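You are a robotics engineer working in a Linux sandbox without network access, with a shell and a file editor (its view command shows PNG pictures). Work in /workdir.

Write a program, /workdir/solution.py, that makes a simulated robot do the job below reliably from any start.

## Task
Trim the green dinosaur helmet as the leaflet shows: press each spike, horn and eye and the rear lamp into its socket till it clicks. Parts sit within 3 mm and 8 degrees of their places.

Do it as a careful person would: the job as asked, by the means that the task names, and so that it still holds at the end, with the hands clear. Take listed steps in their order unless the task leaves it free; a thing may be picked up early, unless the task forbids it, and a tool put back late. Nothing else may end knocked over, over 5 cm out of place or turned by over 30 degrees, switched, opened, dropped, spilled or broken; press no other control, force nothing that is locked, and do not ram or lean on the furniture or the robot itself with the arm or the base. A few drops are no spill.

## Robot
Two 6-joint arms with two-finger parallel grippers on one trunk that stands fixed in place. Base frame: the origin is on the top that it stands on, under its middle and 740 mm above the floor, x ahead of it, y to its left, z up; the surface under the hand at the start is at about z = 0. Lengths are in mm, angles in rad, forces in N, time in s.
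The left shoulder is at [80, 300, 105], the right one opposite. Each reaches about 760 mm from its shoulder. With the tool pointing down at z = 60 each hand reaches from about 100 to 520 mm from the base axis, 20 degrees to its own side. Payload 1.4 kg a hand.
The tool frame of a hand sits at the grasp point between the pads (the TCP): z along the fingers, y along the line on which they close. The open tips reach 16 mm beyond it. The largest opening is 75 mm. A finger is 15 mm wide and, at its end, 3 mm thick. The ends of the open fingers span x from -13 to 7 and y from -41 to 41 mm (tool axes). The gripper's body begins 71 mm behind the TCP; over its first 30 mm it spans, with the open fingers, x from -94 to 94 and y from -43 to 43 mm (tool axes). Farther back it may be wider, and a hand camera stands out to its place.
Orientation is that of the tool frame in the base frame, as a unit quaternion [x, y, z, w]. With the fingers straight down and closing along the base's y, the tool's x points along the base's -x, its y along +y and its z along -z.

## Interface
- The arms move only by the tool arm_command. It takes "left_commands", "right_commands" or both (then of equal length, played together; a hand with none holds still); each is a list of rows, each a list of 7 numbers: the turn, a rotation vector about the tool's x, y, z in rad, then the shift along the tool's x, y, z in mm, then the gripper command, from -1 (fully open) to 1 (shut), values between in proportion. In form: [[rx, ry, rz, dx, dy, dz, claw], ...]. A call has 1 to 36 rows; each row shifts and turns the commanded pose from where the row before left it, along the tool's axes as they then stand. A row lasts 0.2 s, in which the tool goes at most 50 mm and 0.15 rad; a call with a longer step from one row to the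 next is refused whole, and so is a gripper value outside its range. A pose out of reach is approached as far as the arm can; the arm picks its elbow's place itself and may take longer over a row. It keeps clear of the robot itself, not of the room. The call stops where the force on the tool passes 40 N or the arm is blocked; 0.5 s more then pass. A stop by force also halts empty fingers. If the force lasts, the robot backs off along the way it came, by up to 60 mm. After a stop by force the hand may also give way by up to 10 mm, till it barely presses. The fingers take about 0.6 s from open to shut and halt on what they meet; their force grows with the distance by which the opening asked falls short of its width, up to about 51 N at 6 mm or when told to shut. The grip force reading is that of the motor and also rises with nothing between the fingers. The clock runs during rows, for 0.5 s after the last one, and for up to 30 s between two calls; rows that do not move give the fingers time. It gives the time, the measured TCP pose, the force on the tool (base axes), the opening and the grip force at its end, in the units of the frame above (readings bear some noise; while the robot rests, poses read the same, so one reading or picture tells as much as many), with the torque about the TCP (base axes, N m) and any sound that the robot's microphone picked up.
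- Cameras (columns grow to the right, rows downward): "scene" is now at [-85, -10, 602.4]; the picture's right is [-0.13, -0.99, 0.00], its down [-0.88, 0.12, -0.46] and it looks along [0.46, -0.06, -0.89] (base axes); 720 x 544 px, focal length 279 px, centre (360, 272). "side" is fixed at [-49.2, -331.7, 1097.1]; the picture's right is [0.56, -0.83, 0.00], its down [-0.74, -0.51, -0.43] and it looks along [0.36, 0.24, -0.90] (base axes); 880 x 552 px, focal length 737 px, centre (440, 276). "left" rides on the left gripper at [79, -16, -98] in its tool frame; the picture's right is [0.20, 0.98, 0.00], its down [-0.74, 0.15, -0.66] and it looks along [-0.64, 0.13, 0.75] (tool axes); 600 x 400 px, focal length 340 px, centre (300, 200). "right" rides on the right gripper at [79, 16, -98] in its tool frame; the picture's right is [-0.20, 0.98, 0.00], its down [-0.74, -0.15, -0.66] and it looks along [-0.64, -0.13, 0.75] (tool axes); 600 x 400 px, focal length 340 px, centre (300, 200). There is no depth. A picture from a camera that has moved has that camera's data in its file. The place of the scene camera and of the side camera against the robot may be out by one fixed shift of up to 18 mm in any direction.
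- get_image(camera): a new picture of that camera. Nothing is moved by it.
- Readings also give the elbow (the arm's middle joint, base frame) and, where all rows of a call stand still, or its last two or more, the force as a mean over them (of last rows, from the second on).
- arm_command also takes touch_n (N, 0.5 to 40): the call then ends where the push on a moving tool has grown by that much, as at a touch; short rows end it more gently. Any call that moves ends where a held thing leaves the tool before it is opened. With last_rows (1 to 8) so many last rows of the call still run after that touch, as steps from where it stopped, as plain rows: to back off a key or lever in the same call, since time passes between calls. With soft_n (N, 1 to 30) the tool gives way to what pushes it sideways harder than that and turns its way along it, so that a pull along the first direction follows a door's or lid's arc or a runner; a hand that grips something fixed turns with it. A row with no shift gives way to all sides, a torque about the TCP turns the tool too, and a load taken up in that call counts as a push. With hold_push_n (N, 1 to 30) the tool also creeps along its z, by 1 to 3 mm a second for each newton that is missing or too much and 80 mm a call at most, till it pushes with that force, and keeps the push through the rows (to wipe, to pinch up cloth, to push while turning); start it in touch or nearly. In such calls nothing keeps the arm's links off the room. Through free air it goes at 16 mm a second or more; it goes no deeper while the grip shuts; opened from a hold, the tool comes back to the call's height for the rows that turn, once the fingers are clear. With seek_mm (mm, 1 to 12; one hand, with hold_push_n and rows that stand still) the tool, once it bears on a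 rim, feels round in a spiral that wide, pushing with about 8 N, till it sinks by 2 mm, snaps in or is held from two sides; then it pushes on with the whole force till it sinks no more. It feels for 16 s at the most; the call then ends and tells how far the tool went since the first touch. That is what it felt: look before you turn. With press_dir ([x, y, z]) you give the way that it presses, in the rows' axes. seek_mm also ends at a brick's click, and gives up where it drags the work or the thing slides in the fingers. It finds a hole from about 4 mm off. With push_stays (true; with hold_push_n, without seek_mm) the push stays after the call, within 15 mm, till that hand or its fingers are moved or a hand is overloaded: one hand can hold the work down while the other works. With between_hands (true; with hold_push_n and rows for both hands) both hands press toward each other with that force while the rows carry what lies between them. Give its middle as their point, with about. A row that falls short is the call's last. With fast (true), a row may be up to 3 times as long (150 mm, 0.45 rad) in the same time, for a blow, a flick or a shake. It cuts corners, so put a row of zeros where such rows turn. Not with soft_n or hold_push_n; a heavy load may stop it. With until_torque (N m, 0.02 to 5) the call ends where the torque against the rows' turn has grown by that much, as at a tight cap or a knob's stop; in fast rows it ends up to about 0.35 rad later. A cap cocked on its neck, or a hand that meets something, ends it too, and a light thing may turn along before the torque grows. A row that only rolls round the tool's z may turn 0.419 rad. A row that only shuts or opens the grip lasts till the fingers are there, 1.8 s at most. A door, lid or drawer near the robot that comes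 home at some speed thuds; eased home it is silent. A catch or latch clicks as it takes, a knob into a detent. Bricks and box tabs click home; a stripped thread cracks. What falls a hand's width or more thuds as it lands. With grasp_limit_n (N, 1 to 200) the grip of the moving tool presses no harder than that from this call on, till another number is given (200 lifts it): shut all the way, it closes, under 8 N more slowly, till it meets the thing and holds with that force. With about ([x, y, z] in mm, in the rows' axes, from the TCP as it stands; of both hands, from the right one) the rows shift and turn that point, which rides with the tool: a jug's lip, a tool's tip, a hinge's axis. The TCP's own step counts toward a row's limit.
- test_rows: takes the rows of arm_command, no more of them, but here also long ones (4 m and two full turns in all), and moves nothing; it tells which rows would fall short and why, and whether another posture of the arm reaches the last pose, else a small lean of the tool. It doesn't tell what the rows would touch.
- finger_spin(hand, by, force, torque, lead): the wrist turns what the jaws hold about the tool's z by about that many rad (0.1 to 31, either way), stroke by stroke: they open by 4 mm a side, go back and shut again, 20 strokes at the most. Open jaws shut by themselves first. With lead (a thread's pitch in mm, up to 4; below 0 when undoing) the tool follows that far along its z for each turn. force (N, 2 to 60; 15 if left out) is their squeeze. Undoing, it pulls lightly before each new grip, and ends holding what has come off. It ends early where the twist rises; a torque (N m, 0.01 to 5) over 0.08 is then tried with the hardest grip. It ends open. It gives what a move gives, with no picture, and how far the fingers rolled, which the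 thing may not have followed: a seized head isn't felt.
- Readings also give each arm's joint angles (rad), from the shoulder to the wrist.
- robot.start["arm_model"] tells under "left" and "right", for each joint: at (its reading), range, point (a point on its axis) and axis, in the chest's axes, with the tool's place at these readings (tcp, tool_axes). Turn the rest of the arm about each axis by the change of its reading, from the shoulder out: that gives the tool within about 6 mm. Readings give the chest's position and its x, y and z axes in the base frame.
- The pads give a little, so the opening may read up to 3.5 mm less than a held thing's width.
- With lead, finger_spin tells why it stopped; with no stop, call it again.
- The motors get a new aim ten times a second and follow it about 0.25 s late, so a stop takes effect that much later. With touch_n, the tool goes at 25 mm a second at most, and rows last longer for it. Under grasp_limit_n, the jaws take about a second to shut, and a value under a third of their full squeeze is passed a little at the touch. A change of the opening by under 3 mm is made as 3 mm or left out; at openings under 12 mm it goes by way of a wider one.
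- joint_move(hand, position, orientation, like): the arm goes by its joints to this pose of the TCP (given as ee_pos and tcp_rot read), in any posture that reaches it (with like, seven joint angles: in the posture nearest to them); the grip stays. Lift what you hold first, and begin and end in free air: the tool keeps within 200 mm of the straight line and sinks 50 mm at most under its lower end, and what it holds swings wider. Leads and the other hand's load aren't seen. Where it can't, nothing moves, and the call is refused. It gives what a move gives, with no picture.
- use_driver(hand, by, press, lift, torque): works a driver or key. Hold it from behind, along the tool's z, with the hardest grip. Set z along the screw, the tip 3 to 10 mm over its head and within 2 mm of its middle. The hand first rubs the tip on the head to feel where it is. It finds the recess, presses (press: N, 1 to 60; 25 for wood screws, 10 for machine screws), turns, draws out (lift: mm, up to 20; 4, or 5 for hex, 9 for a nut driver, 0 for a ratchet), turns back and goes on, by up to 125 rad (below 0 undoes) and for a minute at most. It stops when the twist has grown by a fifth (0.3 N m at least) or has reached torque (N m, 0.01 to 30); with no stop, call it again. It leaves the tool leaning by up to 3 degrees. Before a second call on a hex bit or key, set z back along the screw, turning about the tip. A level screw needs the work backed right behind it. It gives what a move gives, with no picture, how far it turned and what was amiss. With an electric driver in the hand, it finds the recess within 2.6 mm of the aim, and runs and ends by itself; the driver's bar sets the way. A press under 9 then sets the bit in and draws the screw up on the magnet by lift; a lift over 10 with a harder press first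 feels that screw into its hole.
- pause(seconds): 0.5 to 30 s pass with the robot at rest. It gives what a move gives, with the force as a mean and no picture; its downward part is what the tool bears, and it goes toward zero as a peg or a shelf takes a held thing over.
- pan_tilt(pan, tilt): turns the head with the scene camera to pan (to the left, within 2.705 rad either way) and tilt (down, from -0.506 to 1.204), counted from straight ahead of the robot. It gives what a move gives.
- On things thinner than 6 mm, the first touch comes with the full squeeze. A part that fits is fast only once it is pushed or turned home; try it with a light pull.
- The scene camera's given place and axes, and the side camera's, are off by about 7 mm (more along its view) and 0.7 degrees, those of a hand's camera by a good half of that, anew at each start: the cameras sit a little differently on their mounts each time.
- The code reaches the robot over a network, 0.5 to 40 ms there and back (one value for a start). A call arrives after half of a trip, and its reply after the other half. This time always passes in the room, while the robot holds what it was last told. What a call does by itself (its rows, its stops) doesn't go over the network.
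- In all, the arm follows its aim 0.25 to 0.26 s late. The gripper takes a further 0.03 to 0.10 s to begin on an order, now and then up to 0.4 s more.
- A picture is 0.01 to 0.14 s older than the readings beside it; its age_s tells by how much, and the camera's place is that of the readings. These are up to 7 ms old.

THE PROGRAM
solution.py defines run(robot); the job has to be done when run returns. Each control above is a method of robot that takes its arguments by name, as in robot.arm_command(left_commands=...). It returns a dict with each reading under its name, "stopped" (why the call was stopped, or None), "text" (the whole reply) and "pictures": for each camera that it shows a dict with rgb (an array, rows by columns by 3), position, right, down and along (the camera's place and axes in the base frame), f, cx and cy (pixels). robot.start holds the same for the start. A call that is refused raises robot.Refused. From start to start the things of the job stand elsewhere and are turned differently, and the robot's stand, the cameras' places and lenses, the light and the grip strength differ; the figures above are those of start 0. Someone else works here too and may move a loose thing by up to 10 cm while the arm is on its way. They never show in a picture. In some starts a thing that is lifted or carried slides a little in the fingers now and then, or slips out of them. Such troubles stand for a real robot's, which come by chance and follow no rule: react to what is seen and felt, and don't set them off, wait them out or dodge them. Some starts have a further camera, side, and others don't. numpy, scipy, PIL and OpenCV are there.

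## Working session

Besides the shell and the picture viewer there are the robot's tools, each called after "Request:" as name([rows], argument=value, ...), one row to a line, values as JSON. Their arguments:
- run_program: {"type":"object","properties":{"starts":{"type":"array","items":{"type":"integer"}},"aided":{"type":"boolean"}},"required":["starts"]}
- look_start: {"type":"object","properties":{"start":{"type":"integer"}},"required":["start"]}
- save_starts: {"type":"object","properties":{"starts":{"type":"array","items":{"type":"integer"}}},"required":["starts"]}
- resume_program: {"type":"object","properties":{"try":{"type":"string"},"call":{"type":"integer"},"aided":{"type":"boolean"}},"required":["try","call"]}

Start 0 reads:
time: 0.0
left_ee_pos: [397.3, 295.3, 114.8]
left_tcp_rot: [-0.001, 1.0, -0.004, -0.008]
left_contact_force: [-0.4, 0.0, 0.0]
left_moment: [0.06, -0.04, -0.02]
left_grip_width: 75.1
left_gripper_force: 0.1
left_joint angles: [0.009, 0.442, 0.0, 1.326, 1.388, 1.562, 0.01]
left_elbow: [193.0, 299.0, 343.9]
right_ee_pos: [301.3, -421.1, 118.8]
right_tcp_rot: [0.005, 1.0, 0.0, -0.001]
right_contact_force: [0.1, -1.6, -0.5]
right_moment: [0.01, -0.02, 0.02]
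right_grip_width: 75.1
right_gripper_force: 0.0
right_joint angles: [-0.403, 0.147, 0.0, 1.693, 1.304, 1.571, -0.393]
right_elbow: [113.9, -323.1, 366.1]
chest position: [0.1, -0.1, 105.1]
chest axes: [[1.0, 0.0, 0.0], [0.0, 1.0, 0.0], [0.0, 0.0, 1.0]]
head pan, tilt: [-0.133, 1.093]
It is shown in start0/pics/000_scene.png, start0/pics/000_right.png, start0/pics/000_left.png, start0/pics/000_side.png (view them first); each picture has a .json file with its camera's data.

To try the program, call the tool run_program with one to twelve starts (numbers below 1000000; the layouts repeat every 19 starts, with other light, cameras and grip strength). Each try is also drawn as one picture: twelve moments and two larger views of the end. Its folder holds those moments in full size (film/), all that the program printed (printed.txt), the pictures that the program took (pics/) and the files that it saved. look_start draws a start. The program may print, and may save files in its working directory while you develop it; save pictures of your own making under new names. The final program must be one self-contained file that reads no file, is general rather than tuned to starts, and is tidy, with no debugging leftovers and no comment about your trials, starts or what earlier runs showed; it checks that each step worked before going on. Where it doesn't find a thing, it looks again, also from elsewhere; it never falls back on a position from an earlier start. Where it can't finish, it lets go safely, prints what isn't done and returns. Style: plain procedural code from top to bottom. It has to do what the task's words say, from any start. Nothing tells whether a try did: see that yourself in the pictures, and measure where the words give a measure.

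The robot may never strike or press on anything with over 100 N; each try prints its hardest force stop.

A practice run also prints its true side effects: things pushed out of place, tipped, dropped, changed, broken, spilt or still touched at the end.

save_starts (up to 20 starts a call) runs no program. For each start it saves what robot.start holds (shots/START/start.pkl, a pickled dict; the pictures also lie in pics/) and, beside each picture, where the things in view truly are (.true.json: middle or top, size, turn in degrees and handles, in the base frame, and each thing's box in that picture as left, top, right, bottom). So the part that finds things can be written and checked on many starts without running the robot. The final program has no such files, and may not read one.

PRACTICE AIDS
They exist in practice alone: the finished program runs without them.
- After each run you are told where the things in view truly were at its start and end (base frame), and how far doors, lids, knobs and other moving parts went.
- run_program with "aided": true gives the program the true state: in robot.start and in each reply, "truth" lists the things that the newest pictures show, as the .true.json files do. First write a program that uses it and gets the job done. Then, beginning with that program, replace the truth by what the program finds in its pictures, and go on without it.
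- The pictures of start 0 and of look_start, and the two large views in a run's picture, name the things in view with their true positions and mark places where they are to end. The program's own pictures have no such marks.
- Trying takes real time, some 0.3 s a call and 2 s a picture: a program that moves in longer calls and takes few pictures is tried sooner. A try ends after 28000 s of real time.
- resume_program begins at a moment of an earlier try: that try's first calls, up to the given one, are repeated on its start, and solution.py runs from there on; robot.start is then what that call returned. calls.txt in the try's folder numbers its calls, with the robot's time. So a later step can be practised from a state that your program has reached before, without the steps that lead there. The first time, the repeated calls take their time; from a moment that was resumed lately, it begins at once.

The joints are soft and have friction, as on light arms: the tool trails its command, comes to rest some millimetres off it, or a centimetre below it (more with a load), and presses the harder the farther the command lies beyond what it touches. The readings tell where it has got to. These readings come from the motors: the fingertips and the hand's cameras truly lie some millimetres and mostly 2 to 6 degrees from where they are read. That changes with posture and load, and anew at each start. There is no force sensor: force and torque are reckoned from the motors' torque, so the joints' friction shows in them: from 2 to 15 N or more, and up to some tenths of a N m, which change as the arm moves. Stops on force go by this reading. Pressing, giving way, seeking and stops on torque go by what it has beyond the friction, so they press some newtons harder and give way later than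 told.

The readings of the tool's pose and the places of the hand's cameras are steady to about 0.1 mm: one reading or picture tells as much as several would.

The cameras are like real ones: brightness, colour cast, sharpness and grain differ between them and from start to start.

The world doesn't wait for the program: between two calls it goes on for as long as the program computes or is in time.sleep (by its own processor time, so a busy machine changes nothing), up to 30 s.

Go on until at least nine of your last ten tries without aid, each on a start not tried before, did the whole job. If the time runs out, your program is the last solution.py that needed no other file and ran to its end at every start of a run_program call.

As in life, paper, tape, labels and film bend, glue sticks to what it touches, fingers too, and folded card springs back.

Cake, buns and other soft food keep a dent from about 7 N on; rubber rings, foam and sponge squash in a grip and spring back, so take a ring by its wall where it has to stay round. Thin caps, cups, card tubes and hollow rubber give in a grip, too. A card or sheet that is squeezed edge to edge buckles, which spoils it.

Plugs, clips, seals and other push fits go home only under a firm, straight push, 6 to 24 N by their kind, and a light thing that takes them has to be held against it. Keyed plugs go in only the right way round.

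```bash
cd /workdir; ls -laR . | head -50; cat start0/pics/*.json; nproc; free -g; python3 -V; pip list 2>/dev/null
```

```text
.:
total 16
drwxr-xr-x  4 agent agent 4096 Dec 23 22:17 .
drwxr-xr-x 22 root  root  4096 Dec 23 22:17 ..
drwxr-xr-x  2 agent agent 4096 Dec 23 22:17 pics
drwxr-xr-x  3 agent agent 4096 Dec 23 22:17 start0

./pics:
total 8
drwxr-xr-x 2 agent agent 4096 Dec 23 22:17 .
drwxr-xr-x 4 agent agent 4096 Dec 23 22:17 ..

./start0:
total 12
drwxr-xr-x 3 agent agent 4096 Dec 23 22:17 .
drwxr-xr-x 4 agent agent 4096 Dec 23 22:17 ..
drwxr-xr-x 2 agent agent 4096 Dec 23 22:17 pics

./start0/pics:
total 1856
drwxr-xr-x 2 agent agent   4096 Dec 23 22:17 .
drwxr-xr-x 3 agent agent   4096 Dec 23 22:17 ..
-rw-r--r-- 1 agent agent    195 Jan  1  1970 000_left.json
-rw-r--r-- 1 agent agent 299295 Jan  1  1970 000_left.png
-rw-r--r-- 1 agent agent    198 Jan  1  1970 000_right.json
-rw-r--r-- 1 agent agent 335696 Jan  1  1970 000_right.png
-rw-r--r-- 1 agent agent    194 Jan  1  1970 000_scene.json
-rw-r--r-- 1 agent agent 480542 Jan  1  1970 000_scene.png
-rw-r--r-- 1 agent agent    196 Jan  1  1970 000_side.json
-rw-r--r-- 1 agent agent 749840 Jan  1  1970 000_side.png
{"position": [320.7, 280.5, 214.3], "right": [-0.2067, 0.9784, -0.0048], "down": [0.748, 0.1611, 0.6438], "along": [0.6306, 0.1295, -0.7651], "f": 339.8, "cx": 300.0, "cy": 200.0, "age_s": 0.109}{"position": [223.5, -403.6, 217.0], "right": [0.2108, 0.9775, -0.0004], "down": [0.7385, -0.1589, 0.6552], "along": [0.6404, -0.1385, -0.7555], "f": 339.8, "cx": 300.0, "cy": 200.0, "age_s": 0.111}{"position": [-85.0, -10.0, 602.4], "right": [-0.1321, -0.9912, 0.0], "down": [-0.88, 0.1173, -0.4603], "along": [0.4563, -0.0608, -0.8878], "f": 279.0, "cx": 360.0, "cy": 272.0, "age_s": 0.117}{"position": [-49.2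, -331.7, 1097.1], "right": [0.5625, -0.8268, 0.0], "down": [-0.7444, -0.5065, -0.435], "along": [0.3597, 0.2447, -0.9004], "f": 736.8, "cx": 440.0, "cy": 276.0, "age_s": 0.137}2
               total        used        free      shared  buff/cache   available
Mem:               3           0           3           0           0           3
Swap:              0           0           0
Python 3.13.15
```

View /workdir/start0/pics/000_scene.png

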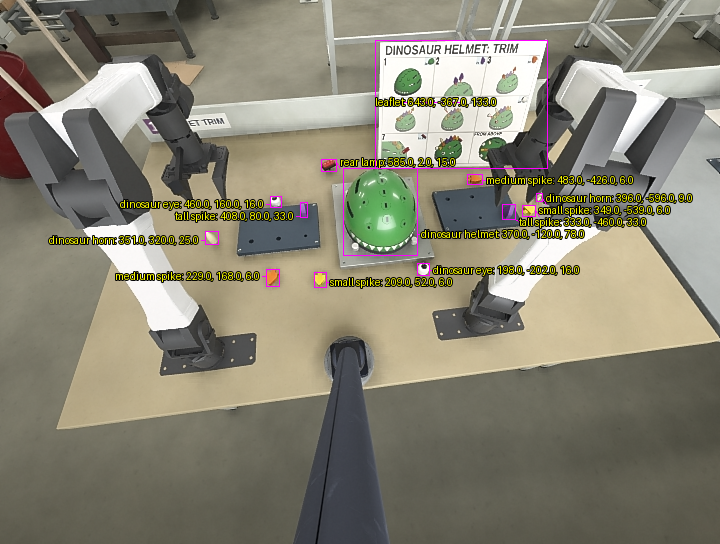

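View /workdir/start0/pics/000_right.png

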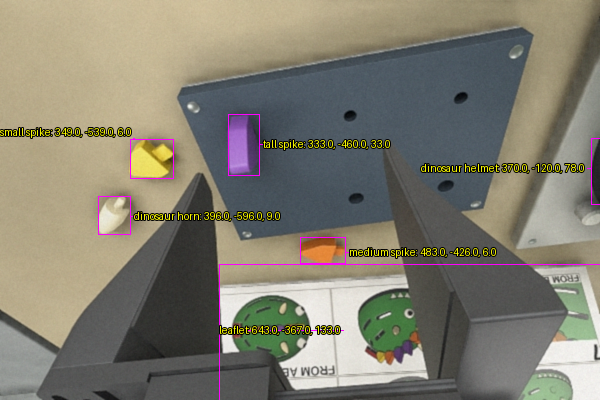

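View /workdir/start0/pics/000_left.png

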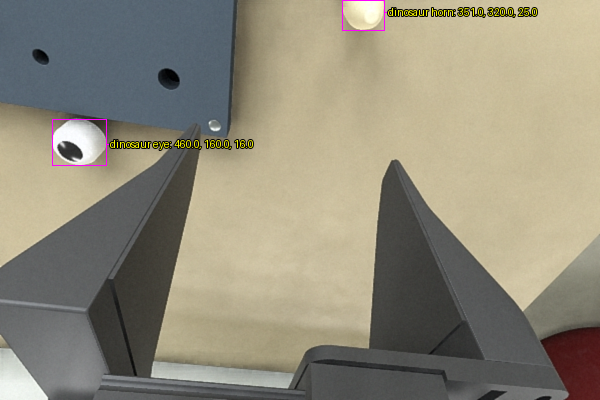

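View /workdir/start0/pics/000_side.png

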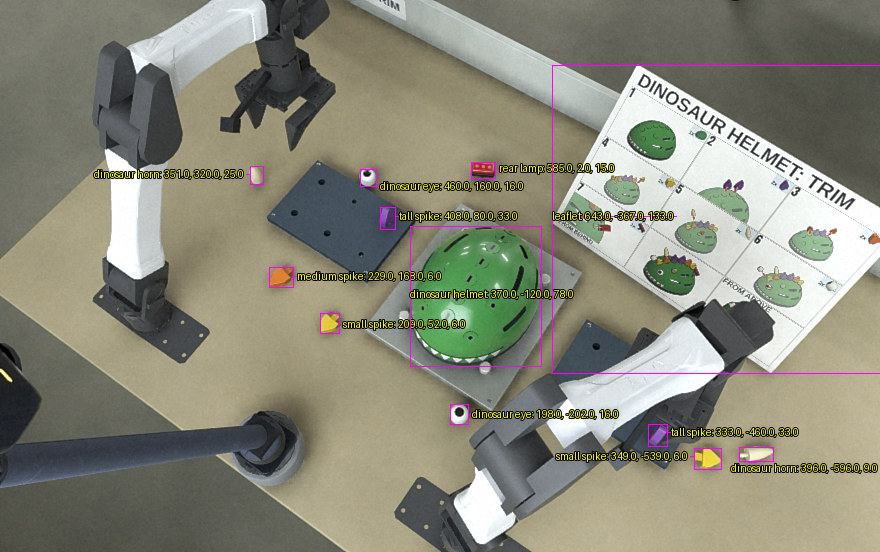

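Request:
save_starts(starts=[0,1,2,3,4,5,6,7,8,9,10,11,12,13,14,15,16,17,18])

```text
shots/0: start.pkl, pics/000_scene.true.json, pics/000_right.true.json, pics/000_left.true.json, pics/000_side.true.json
shots/1: start.pkl, pics/000_scene.true.json, pics/000_right.true.json, pics/000_left.true.json, pics/000_side.true.json
shots/2: start.pkl, pics/000_scene.true.json, pics/000_right.true.json, pics/000_left.true.json, pics/000_side.true.json
shots/3: start.pkl, pics/000_scene.true.json, pics/000_right.true.json, pics/000_left.true.json, pics/000_side.true.json
shots/4: start.pkl, pics/000_scene.true.json, pics/000_right.true.json, pics/000_left.true.json, pics/000_side.true.json
shots/5: start.pkl, pics/000_scene.true.json, pics/000_right.true.json, pics/000_left.true.json, pics/000_side.true.json
shots/6: start.pkl, pics/000_scene.true.json, pics/000_right.true.json, pics/000_left.true.json, pics/000_side.true.json
shots/7: start.pkl, pics/000_scene.true.json, pics/000_right.true.json, pics/000_left.true.json, pics/000_side.true.json
shots/8: start.pkl, pics/000_scene.true.json, pics/000_right.true.json, pics/000_left.true.json, pics/000_side.true.json
shots/9: start.pkl, pics/000_scene.true.json, pics/000_right.true.json, pics/000_left.true.json, pics/000_side.true.json
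shots/10: start.pkl, pics/000_scene.true.json, pics/000_right.true.json, pics/000_left.true.json, pics/000_side.true.json
shots/11: start.pkl, pics/000_scene.true.json, pics/000_right.true.json, pics/000_left.true.json, pics/000_side.true.json
shots/12: start.pkl, pics/000_scene.true.json, pics/000_right.true.json, pics/000_left.true.json, pics/000_side.true.json
shots/13: start.pkl, pics/000_scene.true.json, pics/000_right.true.json, pics/000_left.true.json, pics/000_side.true.json
shots/14: start.pkl, pics/000_scene.true.json, pics/000_right.true.json, pics/000_left.true.json, pics/000_side.true.json
shots/15: start.pkl, pics/000_scene.true.json, pics/000_right.true.json, pics/000_left.true.json, pics/000_side.true.json
shots/16: start.pkl, pics/000_scene.true.json, pics/000_right.true.json, pics/000_left.true.json, pics/000_side.true.json
shots/17: start.pkl, pics/000_scene.true.json, pics/000_right.true.json, pics/000_left.true.json, pics/000_side.true.json
shots/18: start.pkl, pics/000_scene.true.json, pics/000_right.true.json, pics/000_left.true.json, pics/000_side.true.json
```

```bash
cd /workdir; ls -R shots | head -40; ls pics | head; python3 -c "
import numpy, scipy, cv2, PIL; print(numpy.__version__, scipy.__version__, cv2.__version__, PIL.__version__)"; python3 -c "import matplotlib" ; which gcc g++
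```

```text
shots:
0
1
10
11
12
13
14
15
16
17
18
2
3
4
5
6
7
8
9

shots/0:
pics
start.pkl

shots/0/pics:
000_left.json
000_left.png
000_left.true.json
000_right.json
000_right.png
000_right.true.json
000_scene.json
000_scene.png
000_scene.true.json
000_side.json
000_side.png
000_side.true.json

shots/1:
2.3.5 1.16.1 4.12.0 12.3.0Traceback (most recent call last):
  File "<string>", line 1, in <module>
    import matplotlib
ModuleNotFoundError: No module named 'matplotlib'
which: no gcc in (/usr/local/sbin:/usr/local/bin:/usr/sbin:/usr/bin:/sbin:/bin)
which: no g++ in (/usr/local/sbin:/usr/local/bin:/usr/sbin:/usr/bin:/sbin:/bin)
```

```bash
cd /workdir; cat shots/0/pics/000_scene.true.json; echo; python3 -c "
import pickle
d=pickle.load(open('shots/0/start.pkl','rb'))
for k,v in d.items():
    if k=='pictures':
        for c,p in v.items(): print(c,{a:(b if a!='rgb' else b.shape) for a,b in p.items()})
    else: print(k,':',v)
"
```

```text
{"time_s": 0.0, "things": [{"name": "small spike", "centre": [209.0, 52.0, 6.0], "size": [12.0, 28.0, 37.0], "yaw": -146.0, "tilt": 90, "foot_top_z": [0.0, 12.0], "box": [314, 272, 326, 287]}, {"name": "medium spike", "centre": [483.0, -426.0, 6.0], "size": [12.0, 28.0, 44.0], "yaw": -139.0, "tilt": 90, "foot_top_z": [0.0, 12.0], "box": [467, 174, 482, 184]}, {"name": "tall spike", "centre": [408.0, 80.0, 33.0], "size": [12.0, 28.0, 52.0], "yaw": -90.0, "tilt": 0, "foot_top_z": [7.0, 59.0], "box": [300, 202, 307, 217]}, {"name": "tall spike", "centre": [333.0, -460.0, 33.0], "size": [12.0, 28.0, 52.0], "yaw": -90.0, "tilt": 0, "foot_top_z": [7.0, 59.0], "box": [502, 204, 515, 219]}, {"name": "medium spike", "centre": [229.0, 168.0, 6.0], "size": [12.0, 28.0, 44.0], "yaw": -156.0, "tilt": 90, "foot_top_z": [0.0, 12.0], "box": [266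, 269, 279, 286]}, {"name": "small spike", "centre": [349.0, -539.0, 6.0], "size": [12.0, 28.0, 37.0], "yaw": -91.0, "tilt": 90, "foot_top_z": [0.0, 12.0], "box": [522, 205, 535, 216]}, {"name": "dinosaur horn", "centre": [351.0, 320.0, 25.0], "size": [19.0, 19.0, 50.0], "yaw": -135.0, "tilt": 0, "foot_top_z": [0.0, 50.0], "box": [205, 231, 218, 244]}, {"name": "dinosaur horn", "centre": [396.0, -596.0, 9.0], "size": [19.0, 19.0, 50.0], "yaw": 42.0, "tilt": 90, "foot_top_z": [-4.0, 23.0], "box": [536, 193, 542, 201]}, {"name": "dinosaur eye", "centre": [460.0, 160.0, 16.0], "size": [27.0, 27.0, 31.0], "yaw": -68.0, "tilt": 0, "foot_top_z": [0.0, 31.0], "box": [270, 196, 281, 207]}, {"name": "dinosaur eye", "centre": [198.0, -202.0, 16.0], "size": [27.0, 27.0, 31.0], "yaw": 125.0, "tilt": 0, "foot_top_z": [0.0, 31.0], "box": [417, 263, 429, 275]}, {"name": "rear lamp", "centre": [585.0, 2.0, 15.0], "size": [42.0, 22.0, 29.0], "yaw": -62.0, "tilt": 0, "foot_top_z": [0.0, 29.0], "box": [321, 159, 336, 171]}, {"name": "dinosaur helmet", "centre": [370.0, -120.0, 78.0], "size": [191.0, 235.0, 126.0], "yaw": -90.0, "tilt": 0, "foot_top_z": [15.0, 141.0], "box": [343, 168, 417, 255]}, {"name": "leaflet", "centre": [643.0, -367.0, 133.0], "size": [420.0, 193.0, 265.0], "yaw": -96.0, "tilt": 0, "foot_top_z": [0.0, 265.0], "box": [375, 40, 547, 168]}]}
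stopped : None
text : time: 0.0
left_ee_pos: [397.3, 295.3, 114.8]
left_tcp_rot: [-0.001, 1.0, -0.004, -0.008]
left_contact_force: [-0.4, 0.0, 0.0]
left_moment: [0.06, -0.04, -0.02]
left_grip_width: 75.1
left_gripper_force: 0.1
left_joint angles: [0.009, 0.442, 0.0, 1.326, 1.388, 1.562, 0.01]
left_elbow: [193.0, 299.0, 343.9]
right_ee_pos: [301.3, -421.1, 118.8]
right_tcp_rot: [0.005, 1.0, 0.0, -0.001]
right_contact_force: [0.1, -1.6, -0.5]
right_moment: [0.01, -0.02, 0.02]
right_grip_width: 75.1
right_gripper_force: 0.0
right_joint angles: [-0.403, 0.147, 0.0, 1.693, 1.304, 1.571, -0.393]
right_elbow: [113.9, -323.1, 366.1]
chest position: [0.1, -0.1, 105.1]
chest axes: [[1.0, 0.0, 0.0], [0.0, 1.0, 0.0], [0.0, 0.0, 1.0]]
head pan, tilt: [-0.133, 1.093]
time : 0.0
left_ee_pos : [397.3, 295.3, 114.8]
left_tcp_rot : [-0.001, 1.0, -0.004, -0.008]
left_contact_force : [-0.4, 0.0, 0.0]
left_moment : [0.06, -0.04, -0.02]
left_grip_width : 75.1
left_gripper_force : 0.1
left_joint angles : [0.009, 0.442, 0.0, 1.326, 1.388, 1.562, 0.01]
left_elbow : [193.0, 299.0, 343.9]
right_ee_pos : [301.3, -421.1, 118.8]
right_tcp_rot : [0.005, 1.0, 0.0, -0.001]
right_contact_force : [0.1, -1.6, -0.5]
right_moment : [0.01, -0.02, 0.02]
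right_grip_width : 75.1
right_gripper_force : 0.0
right_joint angles : [-0.403, 0.147, 0.0, 1.693, 1.304, 1.571, -0.393]
right_elbow : [113.9, -323.1, 366.1]
chest position : [0.1, -0.1, 105.1]
chest axes : [[1.0, 0.0, 0.0], [0.0, 1.0, 0.0], [0.0, 0.0, 1.0]]
head pan, tilt : [-0.133, 1.093]
scene {'position': array([-85. , -10. , 602.4]), 'right': array([-0.1321, -0.9912,  0.    ]), 'down': array([-0.88  ,  0.1173, -0.4603]), 'along': array([ 0.4563, -0.0608, -0.8878]), 'f': 279.0, 'cx': 360.0, 'cy': 272.0, 'age_s': 0.117, 'rgb': (544, 720, 3)}
right {'position': array([ 223.5, -403.6,  217. ]), 'right': array([ 2.108e-01,  9.775e-01, -4.000e-04]), 'down': array([ 0.7385, -0.1589,  0.6552]), 'along': array([ 0.6404, -0.1385, -0.7555]), 'f': 339.8, 'cx': 300.0, 'cy': 200.0, 'age_s': 0.111, 'rgb': (400, 600, 3)}
left {'position': array([320.7, 280.5, 214.3]), 'right': array([-0.2067,  0.9784, -0.0048]), 'down': array([0.748 , 0.1611, 0.6438]), 'along': array([ 0.6306,  0.1295, -0.7651]), 'f': 339.8, 'cx': 300.0, 'cy': 200.0, 'age_s': 0.109, 'rgb': (400, 600, 3)}
side {'position': array([ -49.2, -331.7, 1097.1]), 'right': array([ 0.5625, -0.8268,  0.    ]), 'down': array([-0.7444, -0.5065, -0.435 ]), 'along': array([ 0.3597,  0.2447, -0.9004]), 'f': 736.8, 'cx': 440.0, 'cy': 276.0, 'age_s': 0.137, 'rgb': (552, 880, 3)}
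arm_model : {'left': {'at': [0.00803, 0.44227, 0.0, 1.32593, 1.38823, 1.56294, 0.01047], 'range': [[-2.58309, 3.01942], [-1.53589, 2.05949], [0.0, 0.0], [0.03491, 3.05433], [-1.53589, 1.53589], [0.03491, 3.10669], [-2.05949, 2.05949]], 'point': [[60.0, 300.0, -40.9], [80.0, 299.8, 0.0], [80.0, 299.8, 0.0], [193.0, 298.9, 238.6], [445.0, 296.9, 249.4], [483.4, 296.6, 174.9], [443.3, 296.7, 140.1]], 'axis': [[0.0, 0.0, -1.0], [0.008, 1.0, 0.0], [0.0, 0.0, 0.0], [0.008, 1.0, 0.0], [0.008, 1.0, 0.0], [0.9999, -0.008, -0.0148], [0.0149, 0.0078, 0.9999]], 'slides': [False, False, False, False, False, False, False], 'tcp': [397.4, 295.5, 9.8], 'tool_axes': [[-0.9999, -0.0024, 0.0149], [-0.0025, 1.0, -0.0077], [-0.0149, -0.0078, -0.9999]]}, 'right': {'at': [-0.403, 0.14661, 0.0, 1.69262, 1.30411, 1.57097, -0.39322], 'range': [[-2.58309, 3.01942], [-1.53589, 2.05949], [0.0, 0.0], [0.03491, 3.05433], [-1.53589, 1.53589], [0.03491, 3.10669], [-2.05949, 2.05949]], 'point': [[60.0, -300.0, -40.9], [78.4, -307.8, 0.0], [78.4, -307.8, 0.0], [113.9, -322.9, 261.2], [345.8, -421.8, 254.1], [382.0, -437.3, 180.0], [345.6, -421.8, 144.8]], 'axis': [[0.0, 0.0, 1.0], [0.3921, 0.9199, 0.0], [0.0, 0.0, 0.0], [0.3921, 0.9199, 0.0], [0.3921, 0.9199, 0.0], [-0.9199, 0.3921, 0.0016], [-0.0016, 0.0005, -1.0]], 'slides': [False, False, False, False, False, False, False], 'tcp': [301.4, -421.3, 13.9], 'tool_axes': [[-1.0, 0.0097, 0.0016], [0.0097, 1.0, 0.0005], [-0.0016, 0.0005, -1.0]]}}
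```

View /workdir/shots/0/pics/000_side.png

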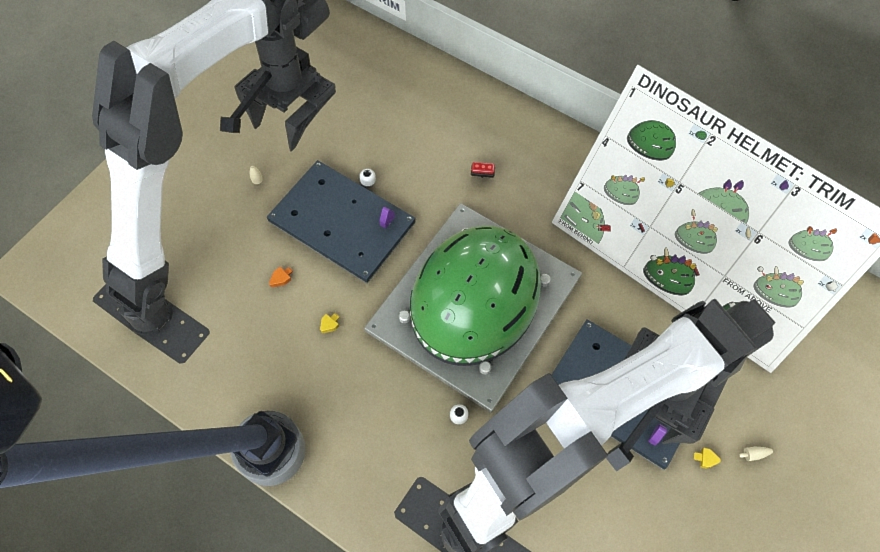

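```bash
cd /workdir; cat > /tmp/a.py <<'E'
import json,glob,pickle
for s in range(19):
    T={}
    for f in sorted(glob.glob(f'shots/{s}/pics/*.true.json')):
        for t in json.load(open(f))['things']:
            T[(t['name'],tuple(t['centre']))]=t
    d=pickle.load(open(f'shots/{s}/start.pkl','rb'))
    print('== start',s,list(d['pictures']),d['left_ee_pos'],d['right_ee_pos'],d['head pan, tilt'],d['chest position'])
    for k in sorted(T):
        t=T[k]; print('   %-16s'%t['name'],t['centre'],t['size'] if 'helmet' in t['name'] else '',t['yaw'],t['tilt'],t['foot_top_z'], {a:b for a,b in t.items() if a not in('name','centre','size','yaw','tilt','foot_top_z','box')} or '')
E
python3 /tmp/a.py
```

```text
== start 0 ['scene', 'right', 'left', 'side'] [397.3, 295.3, 114.8] [301.3, -421.1, 118.8] [-0.133, 1.093] [0.1, -0.1, 105.1]
   dinosaur eye     [198.0, -202.0, 16.0]  125.0 0 [0.0, 31.0] 
   dinosaur eye     [460.0, 160.0, 16.0]  -68.0 0 [0.0, 31.0] 
   dinosaur helmet  [370.0, -120.0, 78.0] [191.0, 235.0, 126.0] -90.0 0 [15.0, 141.0] 
   dinosaur horn    [351.0, 320.0, 25.0]  -135.0 0 [0.0, 50.0] 
   dinosaur horn    [396.0, -596.0, 9.0]  42.0 90 [-4.0, 23.0] 
   leaflet          [643.0, -367.0, 133.0]  -96.0 0 [0.0, 265.0] 
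   medium spike     [229.0, 168.0, 6.0]  -156.0 90 [0.0, 12.0] 
   medium spike     [483.0, -426.0, 6.0]  -139.0 90 [0.0, 12.0] 
   rear lamp        [585.0, 2.0, 15.0]  -62.0 0 [0.0, 29.0] 
   small spike      [209.0, 52.0, 6.0]  -146.0 90 [0.0, 12.0] 
   small spike      [349.0, -539.0, 6.0]  -91.0 90 [0.0, 12.0] 
   tall spike       [333.0, -460.0, 33.0]  -90.0 0 [7.0, 59.0] 
   tall spike       [408.0, 80.0, 33.0]  -90.0 0 [7.0, 59.0] 
== start 1 ['scene', 'right', 'left', 'side'] [397.5, 295.5, 111.1] [296.0, -429.7, 117.9] [-0.236, 0.998] [-0.1, 0.0, 105.2]
   dinosaur eye     [263.0, -559.0, 16.0]  -43.0 0 [0.0, 31.0] 
   dinosaur eye     [542.0, -12.0, 16.0]  165.0 0 [0.0, 31.0] 
   dinosaur helmet  [370.0, -120.0, 78.0] [191.0, 235.0, 126.0] -90.0 0 [15.0, 141.0] 
   dinosaur horn    [391.0, -546.0, 9.0]  -179.0 90 [-3.0, 22.0] 
   dinosaur horn    [456.0, 112.0, 25.0]  -53.0 0 [0.0, 50.0] 
   leaflet          [630.0, -371.0, 133.0]  -92.0 0 [0.0, 265.0] 
   medium spike     [397.0, 315.0, 6.0]  51.0 90 [0.0, 12.0] 
   rear lamp        [115.0, -43.0, 15.0]  -65.0 0 [0.0, 29.0] 
   small spike      [190.0, 186.0, 6.0]  51.0 90 [0.0, 12.0] 
   small spike      [384.0, -267.0, 6.0]  -121.0 90 [0.0, 12.0] 
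   tall spike       [333.0, -460.0, 33.0]  -90.0 0 [7.0, 59.0] 
   tall spike       [408.0, 80.0, 33.0]  -90.0 0 [7.0, 59.0] 
== start 2 ['scene', 'right', 'left', 'side'] [398.0, 294.7, 112.2] [396.7, -295.5, 119.0] [-0.407, 0.909] [0.0, 0.0, 105.0]
   dinosaur eye     [237.0, 193.0, 16.0]  -53.0 0 [0.0, 31.0] 
   dinosaur eye     [463.0, -463.0, 16.0]  20.0 0 [0.0, 31.0] 
   dinosaur helmet  [370.0, -170.0, 78.0] [191.0, 235.0, 126.0] -90.0 0 [15.0, 141.0] 
   dinosaur horn    [322.0, -304.0, 25.0]  46.0 0 [0.0, 50.0] 
   dinosaur horn    [459.0, -37.0, 25.0]  67.0 0 [0.0, 50.0] 
   leaflet          [615.0, -446.0, 133.0]  -91.0 0 [0.0, 265.0] 
   medium spike     [153.0, -28.0, 6.0]  -78.0 90 [0.0, 12.0] 
   medium spike     [161.0, -540.0, 6.0]  -161.0 90 [0.0, 12.0] 
   rear lamp        [504.0, 190.0, 15.0]  -45.0 0 [0.0, 29.0] 
   small spike      [249.0, 74.0, 6.0]  -63.0 90 [0.0, 12.0] 
   small spike      [482.0, -360.0, 6.0]  32.0 90 [0.0, 12.0] 
   tall spike       [333.0, -510.0, 33.0]  -90.0 0 [7.0, 59.0] 
   tall spike       [408.0, 30.0, 33.0]  -90.0 0 [7.0, 59.0] 
== start 3 ['scene', 'right', 'left', 'side'] [396.5, 295.2, 106.2] [398.6, -294.5, 120.7] [-0.37, 1.061] [-0.1, -0.1, 105.1]
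   dinosaur eye     [90.0, -53.0, 16.0]  40.0 0 [0.0, 31.0] 
   dinosaur eye     [282.0, -315.0, 16.0]  -45.0 0 [0.0, 31.0] 
   dinosaur helmet  [320.0, -170.0, 78.0] [191.0, 235.0, 126.0] -90.0 0 [15.0, 141.0] 
   dinosaur horn    [161.0, -473.0, 25.0]  123.0 0 [0.0, 50.0] 
   dinosaur horn    [536.0, 80.0, 25.0]  178.0 0 [0.0, 50.0] 
   leaflet          [553.0, -517.0, 133.0]  -105.0 0 [0.0, 265.0] 
   medium spike     [150.0, -227.0, 6.0]  62.0 90 [0.0, 12.0] 
   medium spike     [179.0, 13.0, 6.0]  81.0 90 [0.0, 12.0] 
   rear lamp        [394.0, -32.0, 15.0]  -162.0 0 [0.0, 29.0] 
   small spike      [221.0, 59.0, 6.0]  -177.0 90 [0.0, 12.0] 
   small spike      [365.0, -313.0, 6.0]  -168.0 90 [0.0, 12.0] 
   tall spike       [283.0, -510.0, 33.0]  -90.0 0 [7.0, 59.0] 
   tall spike       [358.0, 30.0, 33.0]  -90.0 0 [7.0, 59.0] 
== start 4 ['scene', 'right', 'left', 'side'] [398.1, 294.6, 112.8] [396.8, -295.4, 119.1] [-0.264, 0.967] [0.2, 0.0, 105.0]
   dinosaur eye     [275.0, 240.0, 16.0]  138.0 0 [0.0, 31.0] 
   dinosaur eye     [508.0, -537.0, 14.0]  93.0 102 [-5.0, 32.0] 
   dinosaur helmet  [370.0, -170.0, 78.0] [191.0, 235.0, 126.0] -90.0 0 [15.0, 141.0] 
   dinosaur horn    [166.0, -306.0, 25.0]  168.0 0 [0.0, 50.0] 
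   dinosaur horn    [345.0, 283.0, 25.0]  128.0 0 [0.0, 50.0] 
   leaflet          [614.0, -547.0, 133.0]  -90.0 0 [0.0, 265.0] 
   medium spike     [129.0, 52.0, 6.0]  -168.0 90 [0.0, 12.0] 
   medium spike     [287.0, -315.0, 6.0]  43.0 90 [0.0, 12.0] 
   rear lamp        [590.0, -16.0, 15.0]  159.0 0 [0.0, 29.0] 
   small spike      [203.0, -53.0, 6.0]  105.0 90 [0.0, 12.0] 
   small spike      [475.0, -449.0, 6.0]  126.0 90 [0.0, 12.0] 
   tall spike       [333.0, -510.0, 33.0]  -90.0 0 [7.0, 59.0] 
   tall spike       [408.0, 30.0, 33.0]  -90.0 0 [7.0, 59.0] 
== start 5 ['scene', 'right', 'left', 'side'] [397.1, 294.7, 112.0] [397.9, -295.7, 119.1] [-0.234, 0.908] [-0.2, 0.2, 104.9]
   dinosaur eye     [210.0, 182.0, 16.0]  -12.0 0 [0.0, 31.0] 
   dinosaur eye     [354.0, -303.0, 16.0]  -92.0 177 [-1.0, 32.0] 
   dinosaur helmet  [370.0, -170.0, 78.0] [191.0, 235.0, 126.0] -90.0 0 [15.0, 141.0] 
   dinosaur horn    [287.0, -422.0, 25.0]  -169.0 0 [0.0, 50.0] 
   dinosaur horn    [561.0, 71.0, 25.0]  164.0 0 [0.0, 50.0] 
   leaflet          [639.0, -413.0, 133.0]  -94.0 0 [0.0, 265.0] 
   medium spike     [211.0, -497.0, 6.0]  103.0 90 [0.0, 12.0] 
   medium spike     [229.0, -23.0, 6.0]  34.0 90 [0.0, 12.0] 
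   rear lamp        [595.0, 173.0, 15.0]  -23.0 0 [0.0, 29.0] 
   small spike      [310.0, 223.0, 6.0]  -3.0 90 [0.0, 12.0] 
   small spike      [320.0, -562.0, 6.0]  164.0 90 [0.0, 12.0] 
   tall spike       [333.0, -510.0, 33.0]  -90.0 0 [7.0, 59.0] 
   tall spike       [408.0, 30.0, 33.0]  -90.0 0 [7.0, 59.0] 
== start 6 ['scene', 'right', 'left', 'side'] [396.6, 294.7, 113.4] [395.7, -295.5, 120.2] [-0.321, 1.082] [0.1, -0.0, 105.0]
   dinosaur eye     [74.0, -496.0, 16.0]  17.0 0 [0.0, 31.0] 
   dinosaur eye     [274.0, 220.0, 16.0]  -158.0 0 [0.0, 31.0] 
   dinosaur helmet  [270.0, -170.0, 78.0] [191.0, 235.0, 126.0] -90.0 0 [15.0, 141.0] 
   dinosaur horn    [188.0, -383.0, 25.0]  -136.0 0 [0.0, 50.0] 
   dinosaur horn    [286.0, -23.0, 25.0]  -135.0 0 [0.0, 50.0] 
   leaflet          [530.0, -474.0, 133.0]  -95.0 0 [0.0, 265.0] 
   medium spike     [126.0, 142.0, 6.0]  -62.0 90 [0.0, 12.0] 
   medium spike     [140.0, -591.0, 6.0]  118.0 90 [0.0, 12.0] 
   rear lamp        [381.0, 159.0, 11.0]  -104.0 90 [0.0, 22.0] 
   small spike      [171.0, 222.0, 6.0]  -138.0 90 [0.0, 12.0] 
   small spike      [280.0, -313.0, 6.0]  71.0 90 [0.0, 12.0] 
   tall spike       [233.0, -510.0, 33.0]  -90.0 0 [7.0, 59.0] 
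   tall spike       [308.0, 30.0, 33.0]  -90.0 0 [7.0, 59.0] 
== start 7 ['scene', 'right', 'left', 'side'] [396.9, 294.6, 116.6] [206.6, -529.0, 116.8] [-0.262, 1.086] [0.1, 0.1, 104.8]
   dinosaur eye     [272.0, -621.0, 16.0]  -54.0 0 [0.0, 31.0] 
   dinosaur eye     [533.0, 78.0, 16.0]  -135.0 0 [0.0, 31.0] 
   dinosaur helmet  [370.0, -219.0, 78.0] [191.0, 235.0, 126.0] -90.0 0 [15.0, 141.0] 
   dinosaur horn    [387.0, -650.0, 9.0]  -177.0 90 [-1.0, 20.0] 
   dinosaur horn    [477.0, 101.0, 25.0]  -99.0 0 [0.0, 50.0] 
   leaflet          [610.0, -576.0, 133.0]  -91.0 0 [0.0, 265.0] 
   medium spike     [409.0, -80.0, 6.0]  -27.0 90 [0.0, 12.0] 
   medium spike     [460.0, -429.0, 6.0]  137.0 90 [0.0, 12.0] 
   rear lamp        [318.0, 223.0, 15.0]  44.0 0 [0.0, 29.0] 
   small spike      [129.0, 0.0, 6.0]  -161.0 90 [0.0, 12.0] 
   small spike      [267.0, -362.0, 6.0]  54.0 90 [0.0, 12.0] 
   tall spike       [333.0, -560.0, 33.0]  -90.0 0 [7.0, 59.0] 
   tall spike       [408.0, -20.0, 33.0]  -90.0 0 [7.0, 59.0] 
== start 8 ['scene', 'right', 'left', 'side'] [396.0, 295.4, 112.7] [398.0, -295.0, 119.1] [-0.229, 1.138] [0.1, -0.1, 105.0]
   dinosaur eye     [23.0, 106.0, 16.0]  -146.0 0 [0.0, 31.0] 
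   dinosaur eye     [188.0, -519.0, 16.0]  125.0 0 [0.0, 31.0] 
   dinosaur helmet  [270.0, -120.0, 78.0] [191.0, 235.0, 126.0] -90.0 0 [15.0, 141.0] 
   dinosaur horn    [168.0, -320.0, 9.0]  45.0 90 [-1.0, 20.0] 
   dinosaur horn    [303.0, 330.0, 25.0]  123.0 0 [0.0, 50.0] 
   leaflet          [540.0, -415.0, 133.0]  -99.0 0 [0.0, 265.0] 
   medium spike     [104.0, 16.0, 6.0]  119.0 90 [0.0, 12.0] 
   medium spike     [371.0, -369.0, 6.0]  -105.0 90 [0.0, 12.0] 
   rear lamp        [282.0, 23.0, 19.0]  -101.0 94 [-1.0, 39.0] 
   small spike      [143.0, 234.0, 6.0]  130.0 90 [0.0, 12.0] 
   small spike      [289.0, -264.0, 6.0]  70.0 90 [0.0, 12.0] 
   tall spike       [233.0, -460.0, 33.0]  -90.0 0 [7.0, 59.0] 
   tall spike       [308.0, 80.0, 33.0]  -90.0 0 [7.0, 59.0] 
== start 9 ['scene', 'right', 'left', 'side'] [397.7, 294.9, 106.8] [397.2, -295.4, 119.2] [-0.178, 0.918] [-0.0, 0.2, 104.9]
   dinosaur eye     [290.0, 300.0, 16.0]  -63.0 0 [0.0, 31.0] 
   dinosaur eye     [472.0, -335.0, 16.0]  -24.0 0 [0.0, 31.0] 
   dinosaur helmet  [370.0, -120.0, 78.0] [191.0, 235.0, 126.0] -90.0 0 [15.0, 141.0] 
   dinosaur horn    [185.0, -202.0, 10.0]  34.0 102 [-6.0, 25.0] 
   dinosaur horn    [362.0, 325.0, 25.0]  54.0 0 [0.0, 50.0] 
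   leaflet          [609.0, -469.0, 133.0]  -88.0 0 [0.0, 265.0] 
   medium spike     [236.0, 167.0, 6.0]  -54.0 90 [0.0, 12.0] 
   medium spike     [298.0, -561.0, 6.0]  -110.0 90 [0.0, 12.0] 
   rear lamp        [521.0, 217.0, 15.0]  -113.0 0 [0.0, 29.0] 
   small spike      [204.0, 94.0, 6.0]  -111.0 90 [0.0, 12.0] 
   small spike      [319.0, -260.0, 6.0]  95.0 90 [0.0, 12.0] 
   tall spike       [333.0, -460.0, 33.0]  -90.0 0 [7.0, 59.0] 
   tall spike       [408.0, 80.0, 33.0]  -90.0 0 [7.0, 59.0] 
== start 10 ['scene', 'right', 'left', 'side'] [395.4, 294.6, 117.0] [291.8, -374.2, 123.1] [-0.48, 1.14] [-0.1, -0.1, 105.0]
   dinosaur eye     [146.0, -279.0, 16.0]  39.0 0 [0.0, 31.0] 
   dinosaur eye     [459.0, -8.0, 16.0]  -28.0 0 [0.0, 31.0] 
   dinosaur helmet  [370.0, -220.0, 78.0] [191.0, 235.0, 126.0] -90.0 0 [15.0, 141.0] 
   dinosaur horn    [199.0, -541.0, 25.0]  -168.0 0 [0.0, 50.0] 
   dinosaur horn    [433.0, 172.0, 25.0]  27.0 0 [0.0, 50.0] 
   leaflet          [639.0, -467.0, 133.0]  -101.0 0 [0.0, 265.0] 
   medium spike     [246.0, 153.0, 6.0]  33.0 90 [0.0, 12.0] 
   rear lamp        [165.0, 193.0, 15.0]  59.0 0 [0.0, 29.0] 
   small spike      [344.0, -359.0, 6.0]  169.0 90 [0.0, 12.0] 
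   small spike      [373.0, 191.0, 6.0]  -41.0 90 [0.0, 12.0] 
   tall spike       [333.0, -560.0, 33.0]  -90.0 0 [7.0, 59.0] 
   tall spike       [408.0, -20.0, 33.0]  -90.0 0 [7.0, 59.0] 
== start 11 ['scene', 'right', 'left', 'side'] [393.7, 295.4, 114.9] [397.1, -295.3, 119.5] [-0.379, 1.079] [-0.0, -0.0, 105.0]
   dinosaur eye     [219.0, 230.0, 16.0]  -64.0 0 [0.0, 31.0] 
   dinosaur eye     [222.0, -593.0, 16.0]  54.0 0 [0.0, 31.0] 
   dinosaur helmet  [320.0, -170.0, 78.0] [191.0, 235.0, 126.0] -90.0 0 [15.0, 141.0] 
   dinosaur horn    [141.0, -286.0, 25.0]  -152.0 0 [0.0, 50.0] 
   dinosaur horn    [319.0, -22.0, 25.0]  122.0 0 [0.0, 50.0] 
   leaflet          [593.0, -465.0, 133.0]  -96.0 0 [0.0, 265.0] 
   medium spike     [406.0, -313.0, 6.0]  -144.0 90 [0.0, 12.0] 
   medium spike     [450.0, 113.0, 6.0]  100.0 90 [0.0, 12.0] 
   rear lamp        [256.0, -30.0, 11.0]  -2.0 90 [0.0, 22.0] 
   small spike      [180.0, 35.0, 6.0]  -38.0 90 [0.0, 12.0] 
   small spike      [348.0, -614.0, 6.0]  -165.0 90 [0.0, 12.0] 
   tall spike       [283.0, -510.0, 33.0]  -90.0 0 [7.0, 59.0] 
   tall spike       [358.0, 30.0, 33.0]  -90.0 0 [7.0, 59.0] 
== start 12 ['scene', 'right', 'left', 'side'] [397.7, 295.2, 113.0] [384.6, -453.6, 120.9] [-0.101, 0.972] [0.1, -0.1, 105.0]
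   dinosaur eye     [454.0, 276.0, 13.0]  -35.0 96 [-7.0, 32.0] 
   dinosaur eye     [484.0, -381.0, 16.0]  55.0 0 [0.0, 31.0] 
   dinosaur helmet  [370.0, -120.0, 78.0] [191.0, 235.0, 126.0] -90.0 0 [15.0, 141.0] 
   dinosaur horn    [504.0, 169.0, 9.0]  -90.0 90 [-3.0, 22.0] 
   leaflet          [649.0, -293.0, 133.0]  -99.0 0 [0.0, 265.0] 
   medium spike     [354.0, 304.0, 6.0]  -4.0 90 [0.0, 12.0] 
   medium spike     [458.0, -317.0, 6.0]  -88.0 90 [0.0, 12.0] 
   rear lamp        [271.0, 80.0, 15.0]  -135.0 0 [0.0, 29.0] 
   small spike      [409.0, 21.0, 6.0]  -15.0 90 [0.0, 12.0] 
   small spike      [477.0, -484.0, 6.0]  -116.0 90 [0.0, 12.0] 
   tall spike       [333.0, -460.0, 33.0]  -90.0 0 [7.0, 59.0] 
   tall spike       [408.0, 80.0, 33.0]  -90.0 0 [7.0, 59.0] 
== start 13 ['scene', 'right', 'left', 'side'] [396.3, 295.7, 112.3] [396.2, -294.8, 118.7] [-0.133, 1.037] [0.1, -0.1, 104.9]
   dinosaur eye     [333.0, -255.0, 16.0]  -99.0 0 [0.0, 31.0] 
   dinosaur eye     [461.0, 181.0, 16.0]  -29.0 0 [0.0, 31.0] 
   dinosaur helmet  [370.0, -120.0, 78.0] [191.0, 235.0, 126.0] -90.0 0 [15.0, 141.0] 
   dinosaur horn    [358.0, -267.0, 9.0]  122.0 90 [-3.0, 22.0] 
   dinosaur horn    [392.0, 304.0, 9.0]  -180.0 90 [-1.0, 20.0] 
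   leaflet          [651.0, -454.0, 133.0]  -99.0 0 [0.0, 265.0] 
   medium spike     [206.0, 202.0, 6.0]  58.0 90 [0.0, 12.0] 
   medium spike     [472.0, -539.0, 6.0]  -167.0 90 [0.0, 12.0] 
   rear lamp        [121.0, 99.0, 15.0]  3.0 0 [0.0, 29.0] 
   small spike      [190.0, 58.0, 6.0]  55.0 90 [0.0, 12.0] 
   small spike      [479.0, -427.0, 6.0]  8.0 90 [0.0, 12.0] 
   tall spike       [333.0, -460.0, 33.0]  -90.0 0 [7.0, 59.0] 
   tall spike       [408.0, 80.0, 33.0]  -90.0 0 [7.0, 59.0] 
== start 14 ['scene', 'right', 'left', 'side'] [395.9, 296.3, 112.5] [398.4, -295.1, 124.4] [-0.379, 0.881] [-0.2, -0.0, 105.1]
   dinosaur eye     [261.0, -318.0, 13.0]  166.0 96 [-8.0, 33.0] 
   dinosaur eye     [286.0, 217.0, 16.0]  84.0 0 [0.0, 31.0] 
   dinosaur helmet  [370.0, -120.0, 78.0] [191.0, 235.0, 126.0] -90.0 0 [15.0, 141.0] 
   dinosaur horn    [488.0, 198.0, 25.0]  -105.0 0 [0.0, 50.0] 
   dinosaur horn    [491.0, -364.0, 9.0]  88.0 90 [-1.0, 20.0] 
   leaflet          [612.0, -480.0, 133.0]  -104.0 0 [0.0, 265.0] 
   medium spike     [208.0, -563.0, 6.0]  115.0 90 [0.0, 12.0] 
   medium spike     [562.0, 25.0, 6.0]  -110.0 90 [0.0, 12.0] 
   rear lamp        [181.0, 3.0, 15.0]  -175.0 0 [0.0, 29.0] 
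   small spike      [219.0, 163.0, 6.0]  -49.0 90 [0.0, 12.0] 
   small spike      [430.0, -542.0, 6.0]  175.0 90 [0.0, 12.0] 
   tall spike       [333.0, -460.0, 33.0]  -90.0 0 [7.0, 59.0] 
   tall spike       [408.0, 80.0, 33.0]  -90.0 0 [7.0, 59.0] 
== start 15 ['scene', 'right', 'left', 'side'] [397.4, 294.7, 117.1] [255.7, -481.1, 123.7] [-0.312, 1.049] [-0.1, 0.1, 105.0]
   dinosaur eye     [265.0, 39.0, 16.0]  -142.0 0 [0.0, 31.0] 
   dinosaur eye     [315.0, -613.0, 16.0]  -103.0 0 [0.0, 31.0] 
   dinosaur helmet  [370.0, -220.0, 78.0] [191.0, 235.0, 126.0] -90.0 0 [15.0, 141.0] 
   dinosaur horn    [214.0, -463.0, 25.0]  -127.0 0 [0.0, 50.0] 
   dinosaur horn    [233.0, 115.0, 25.0]  138.0 0 [0.0, 50.0] 
   leaflet          [646.0, -521.0, 133.0]  -99.0 0 [0.0, 265.0] 
   medium spike     [221.0, -54.0, 6.0]  59.0 90 [0.0, 12.0] 
   medium spike     [258.0, -372.0, 6.0]  -92.0 90 [0.0, 12.0] 
   rear lamp        [430.0, -80.0, 13.0]  -147.0 28 [-10.0, 36.0] 
   small spike      [476.0, -401.0, 6.0]  -134.0 90 [0.0, 12.0] 
   small spike      [486.0, 151.0, 6.0]  -15.0 90 [0.0, 12.0] 
   tall spike       [333.0, -560.0, 33.0]  -90.0 0 [7.0, 59.0] 
   tall spike       [408.0, -20.0, 33.0]  -90.0 0 [7.0, 59.0] 
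== start 16 ['scene', 'right', 'left', 'side'] [394.9, 295.2, 112.7] [397.3, -295.4, 119.1] [-0.314, 1.093] [0.1, -0.0, 104.9]
   dinosaur eye     [254.0, 21.0, 16.0]  -57.0 180 [0.0, 31.0] 
   dinosaur eye     [492.0, -525.0, 16.0]  -35.0 180 [0.0, 31.0] 
   dinosaur helmet  [370.0, -170.0, 78.0] [191.0, 235.0, 126.0] -90.0 0 [15.0, 141.0] 
   dinosaur horn    [195.0, -514.0, 25.0]  8.0 0 [0.0, 50.0] 
   dinosaur horn    [245.0, 155.0, 9.0]  88.0 90 [-3.0, 22.0] 
   leaflet          [629.0, -449.0, 133.0]  -93.0 0 [0.0, 265.0] 
   medium spike     [271.0, -317.0, 6.0]  -157.0 90 [0.0, 12.0] 
   medium spike     [485.0, 249.0, 6.0]  -34.0 90 [0.0, 12.0] 
   rear lamp        [529.0, 154.0, 15.0]  102.0 0 [0.0, 29.0] 
   small spike      [209.0, 134.0, 6.0]  -128.0 90 [0.0, 12.0] 
   small spike      [479.0, -360.0, 6.0]  -140.0 90 [0.0, 12.0] 
   tall spike       [333.0, -510.0, 33.0]  -90.0 0 [7.0, 59.0] 
   tall spike       [408.0, 30.0, 33.0]  -90.0 0 [7.0, 59.0] 
== start 17 ['scene', 'right', 'left', 'side'] [393.4, 295.1, 113.6] [393.7, -433.3, 120.9] [-0.18, 1.031] [-0.0, -0.0, 105.0]
   dinosaur eye     [252.0, 65.0, 16.0]  -98.0 180 [0.0, 31.0] 
   dinosaur eye     [483.0, -297.0, 16.0]  -6.0 0 [0.0, 31.0] 
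   dinosaur helmet  [370.0, -120.0, 78.0] [191.0, 235.0, 126.0] -90.0 0 [15.0, 141.0] 
   dinosaur horn    [416.0, -264.0, 14.0]  -7.0 68 [-5.0, 34.0] 
   dinosaur horn    [493.0, 191.0, 25.0]  108.0 0 [0.0, 50.0] 
   leaflet          [635.0, -437.0, 133.0]  -96.0 0 [0.0, 265.0] 
   medium spike     [228.0, -300.0, 13.0]  93.0 120 [-10.0, 36.0] 
   medium spike     [239.0, 240.0, 6.0]  -16.0 90 [0.0, 12.0] 
   rear lamp        [414.0, 275.0, 13.0]  110.0 28 [-10.0, 36.0] 
   small spike      [213.0, 167.0, 6.0]  -129.0 90 [0.0, 12.0] 
   small spike      [407.0, -543.0, 6.0]  58.0 90 [0.0, 12.0] 
   tall spike       [333.0, -460.0, 33.0]  -90.0 0 [7.0, 59.0] 
   tall spike       [408.0, 80.0, 33.0]  -90.0 0 [7.0, 59.0] 
== start 18 ['scene', 'right', 'left', 'side'] [392.4, 294.9, 118.0] [292.1, -374.0, 123.0] [-0.291, 1.025] [0.1, -0.0, 105.0]
   dinosaur eye     [376.0, -355.0, 16.0]  -106.0 0 [0.0, 31.0] 
   dinosaur eye     [491.0, 61.0, 16.0]  3.0 0 [0.0, 31.0] 
   dinosaur helmet  [370.0, -220.0, 78.0] [191.0, 235.0, 126.0] -90.0 0 [15.0, 141.0] 
   dinosaur horn    [207.0, -274.0, 25.0]  91.0 0 [0.0, 50.0] 
   dinosaur horn    [482.0, 202.0, 25.0]  7.0 0 [0.0, 50.0] 
   leaflet          [618.0, -536.0, 133.0]  -89.0 0 [0.0, 265.0] 
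   medium spike     [256.0, 59.0, 6.0]  32.0 90 [0.0, 12.0] 
   medium spike     [467.0, -388.0, 6.0]  -95.0 90 [0.0, 12.0] 
   rear lamp        [170.0, 46.0, 15.0]  41.0 0 [0.0, 29.0] 
   small spike      [139.0, 110.0, 6.0]  84.0 90 [0.0, 12.0] 
   small spike      [245.0, -611.0, 6.0]  -170.0 90 [0.0, 12.0] 
   tall spike       [333.0, -560.0, 33.0]  -90.0 0 [7.0, 59.0] 
   tall spike       [408.0, -20.0, 33.0]  -90.0 0 [7.0, 59.0] 
```

Request:
look_start(start=17)

```text
time: 0.0
left_ee_pos: [393.4, 295.1, 113.6]
left_tcp_rot: [0.0, 1.0, -0.003, -0.016]
left_contact_force: [0.1, 0.3, 0.1]
left_moment: [0.01, -0.01, 0.0]
left_grip_width: 75.1
left_gripper_force: 0.1
left_joint angles: [0.009, 0.44, 0.0, 1.337, 1.395, 1.562, 0.009]
left_elbow: [192.2, 298.8, 343.9]
right_ee_pos: [393.7, -433.3, 120.9]
right_tcp_rot: [0.006, 1.0, -0.001, 0.005]
right_contact_force: [-0.6, -0.4, 0.6]
right_moment: [-0.02, 0.03, 0.03]
right_grip_width: 75.1
right_gripper_force: 0.1
right_joint angles: [-0.342, 0.503, 0.0, 1.206, 1.421, 1.569, -0.328]
right_elbow: [199.0, -348.9, 336.1]
chest position: [-0.0, -0.0, 105.0]
chest axes: [[1.0, 0.0, 0.0], [0.0, 1.0, 0.0], [0.0, 0.0, 1.0]]
head pan, tilt: [-0.18, 1.031]
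pictures: runs/002_start17/pics/000_scene.png, runs/002_start17/pics/000_right.png, runs/002_start17/pics/000_left.png, runs/002_start17/pics/000_side.png
```

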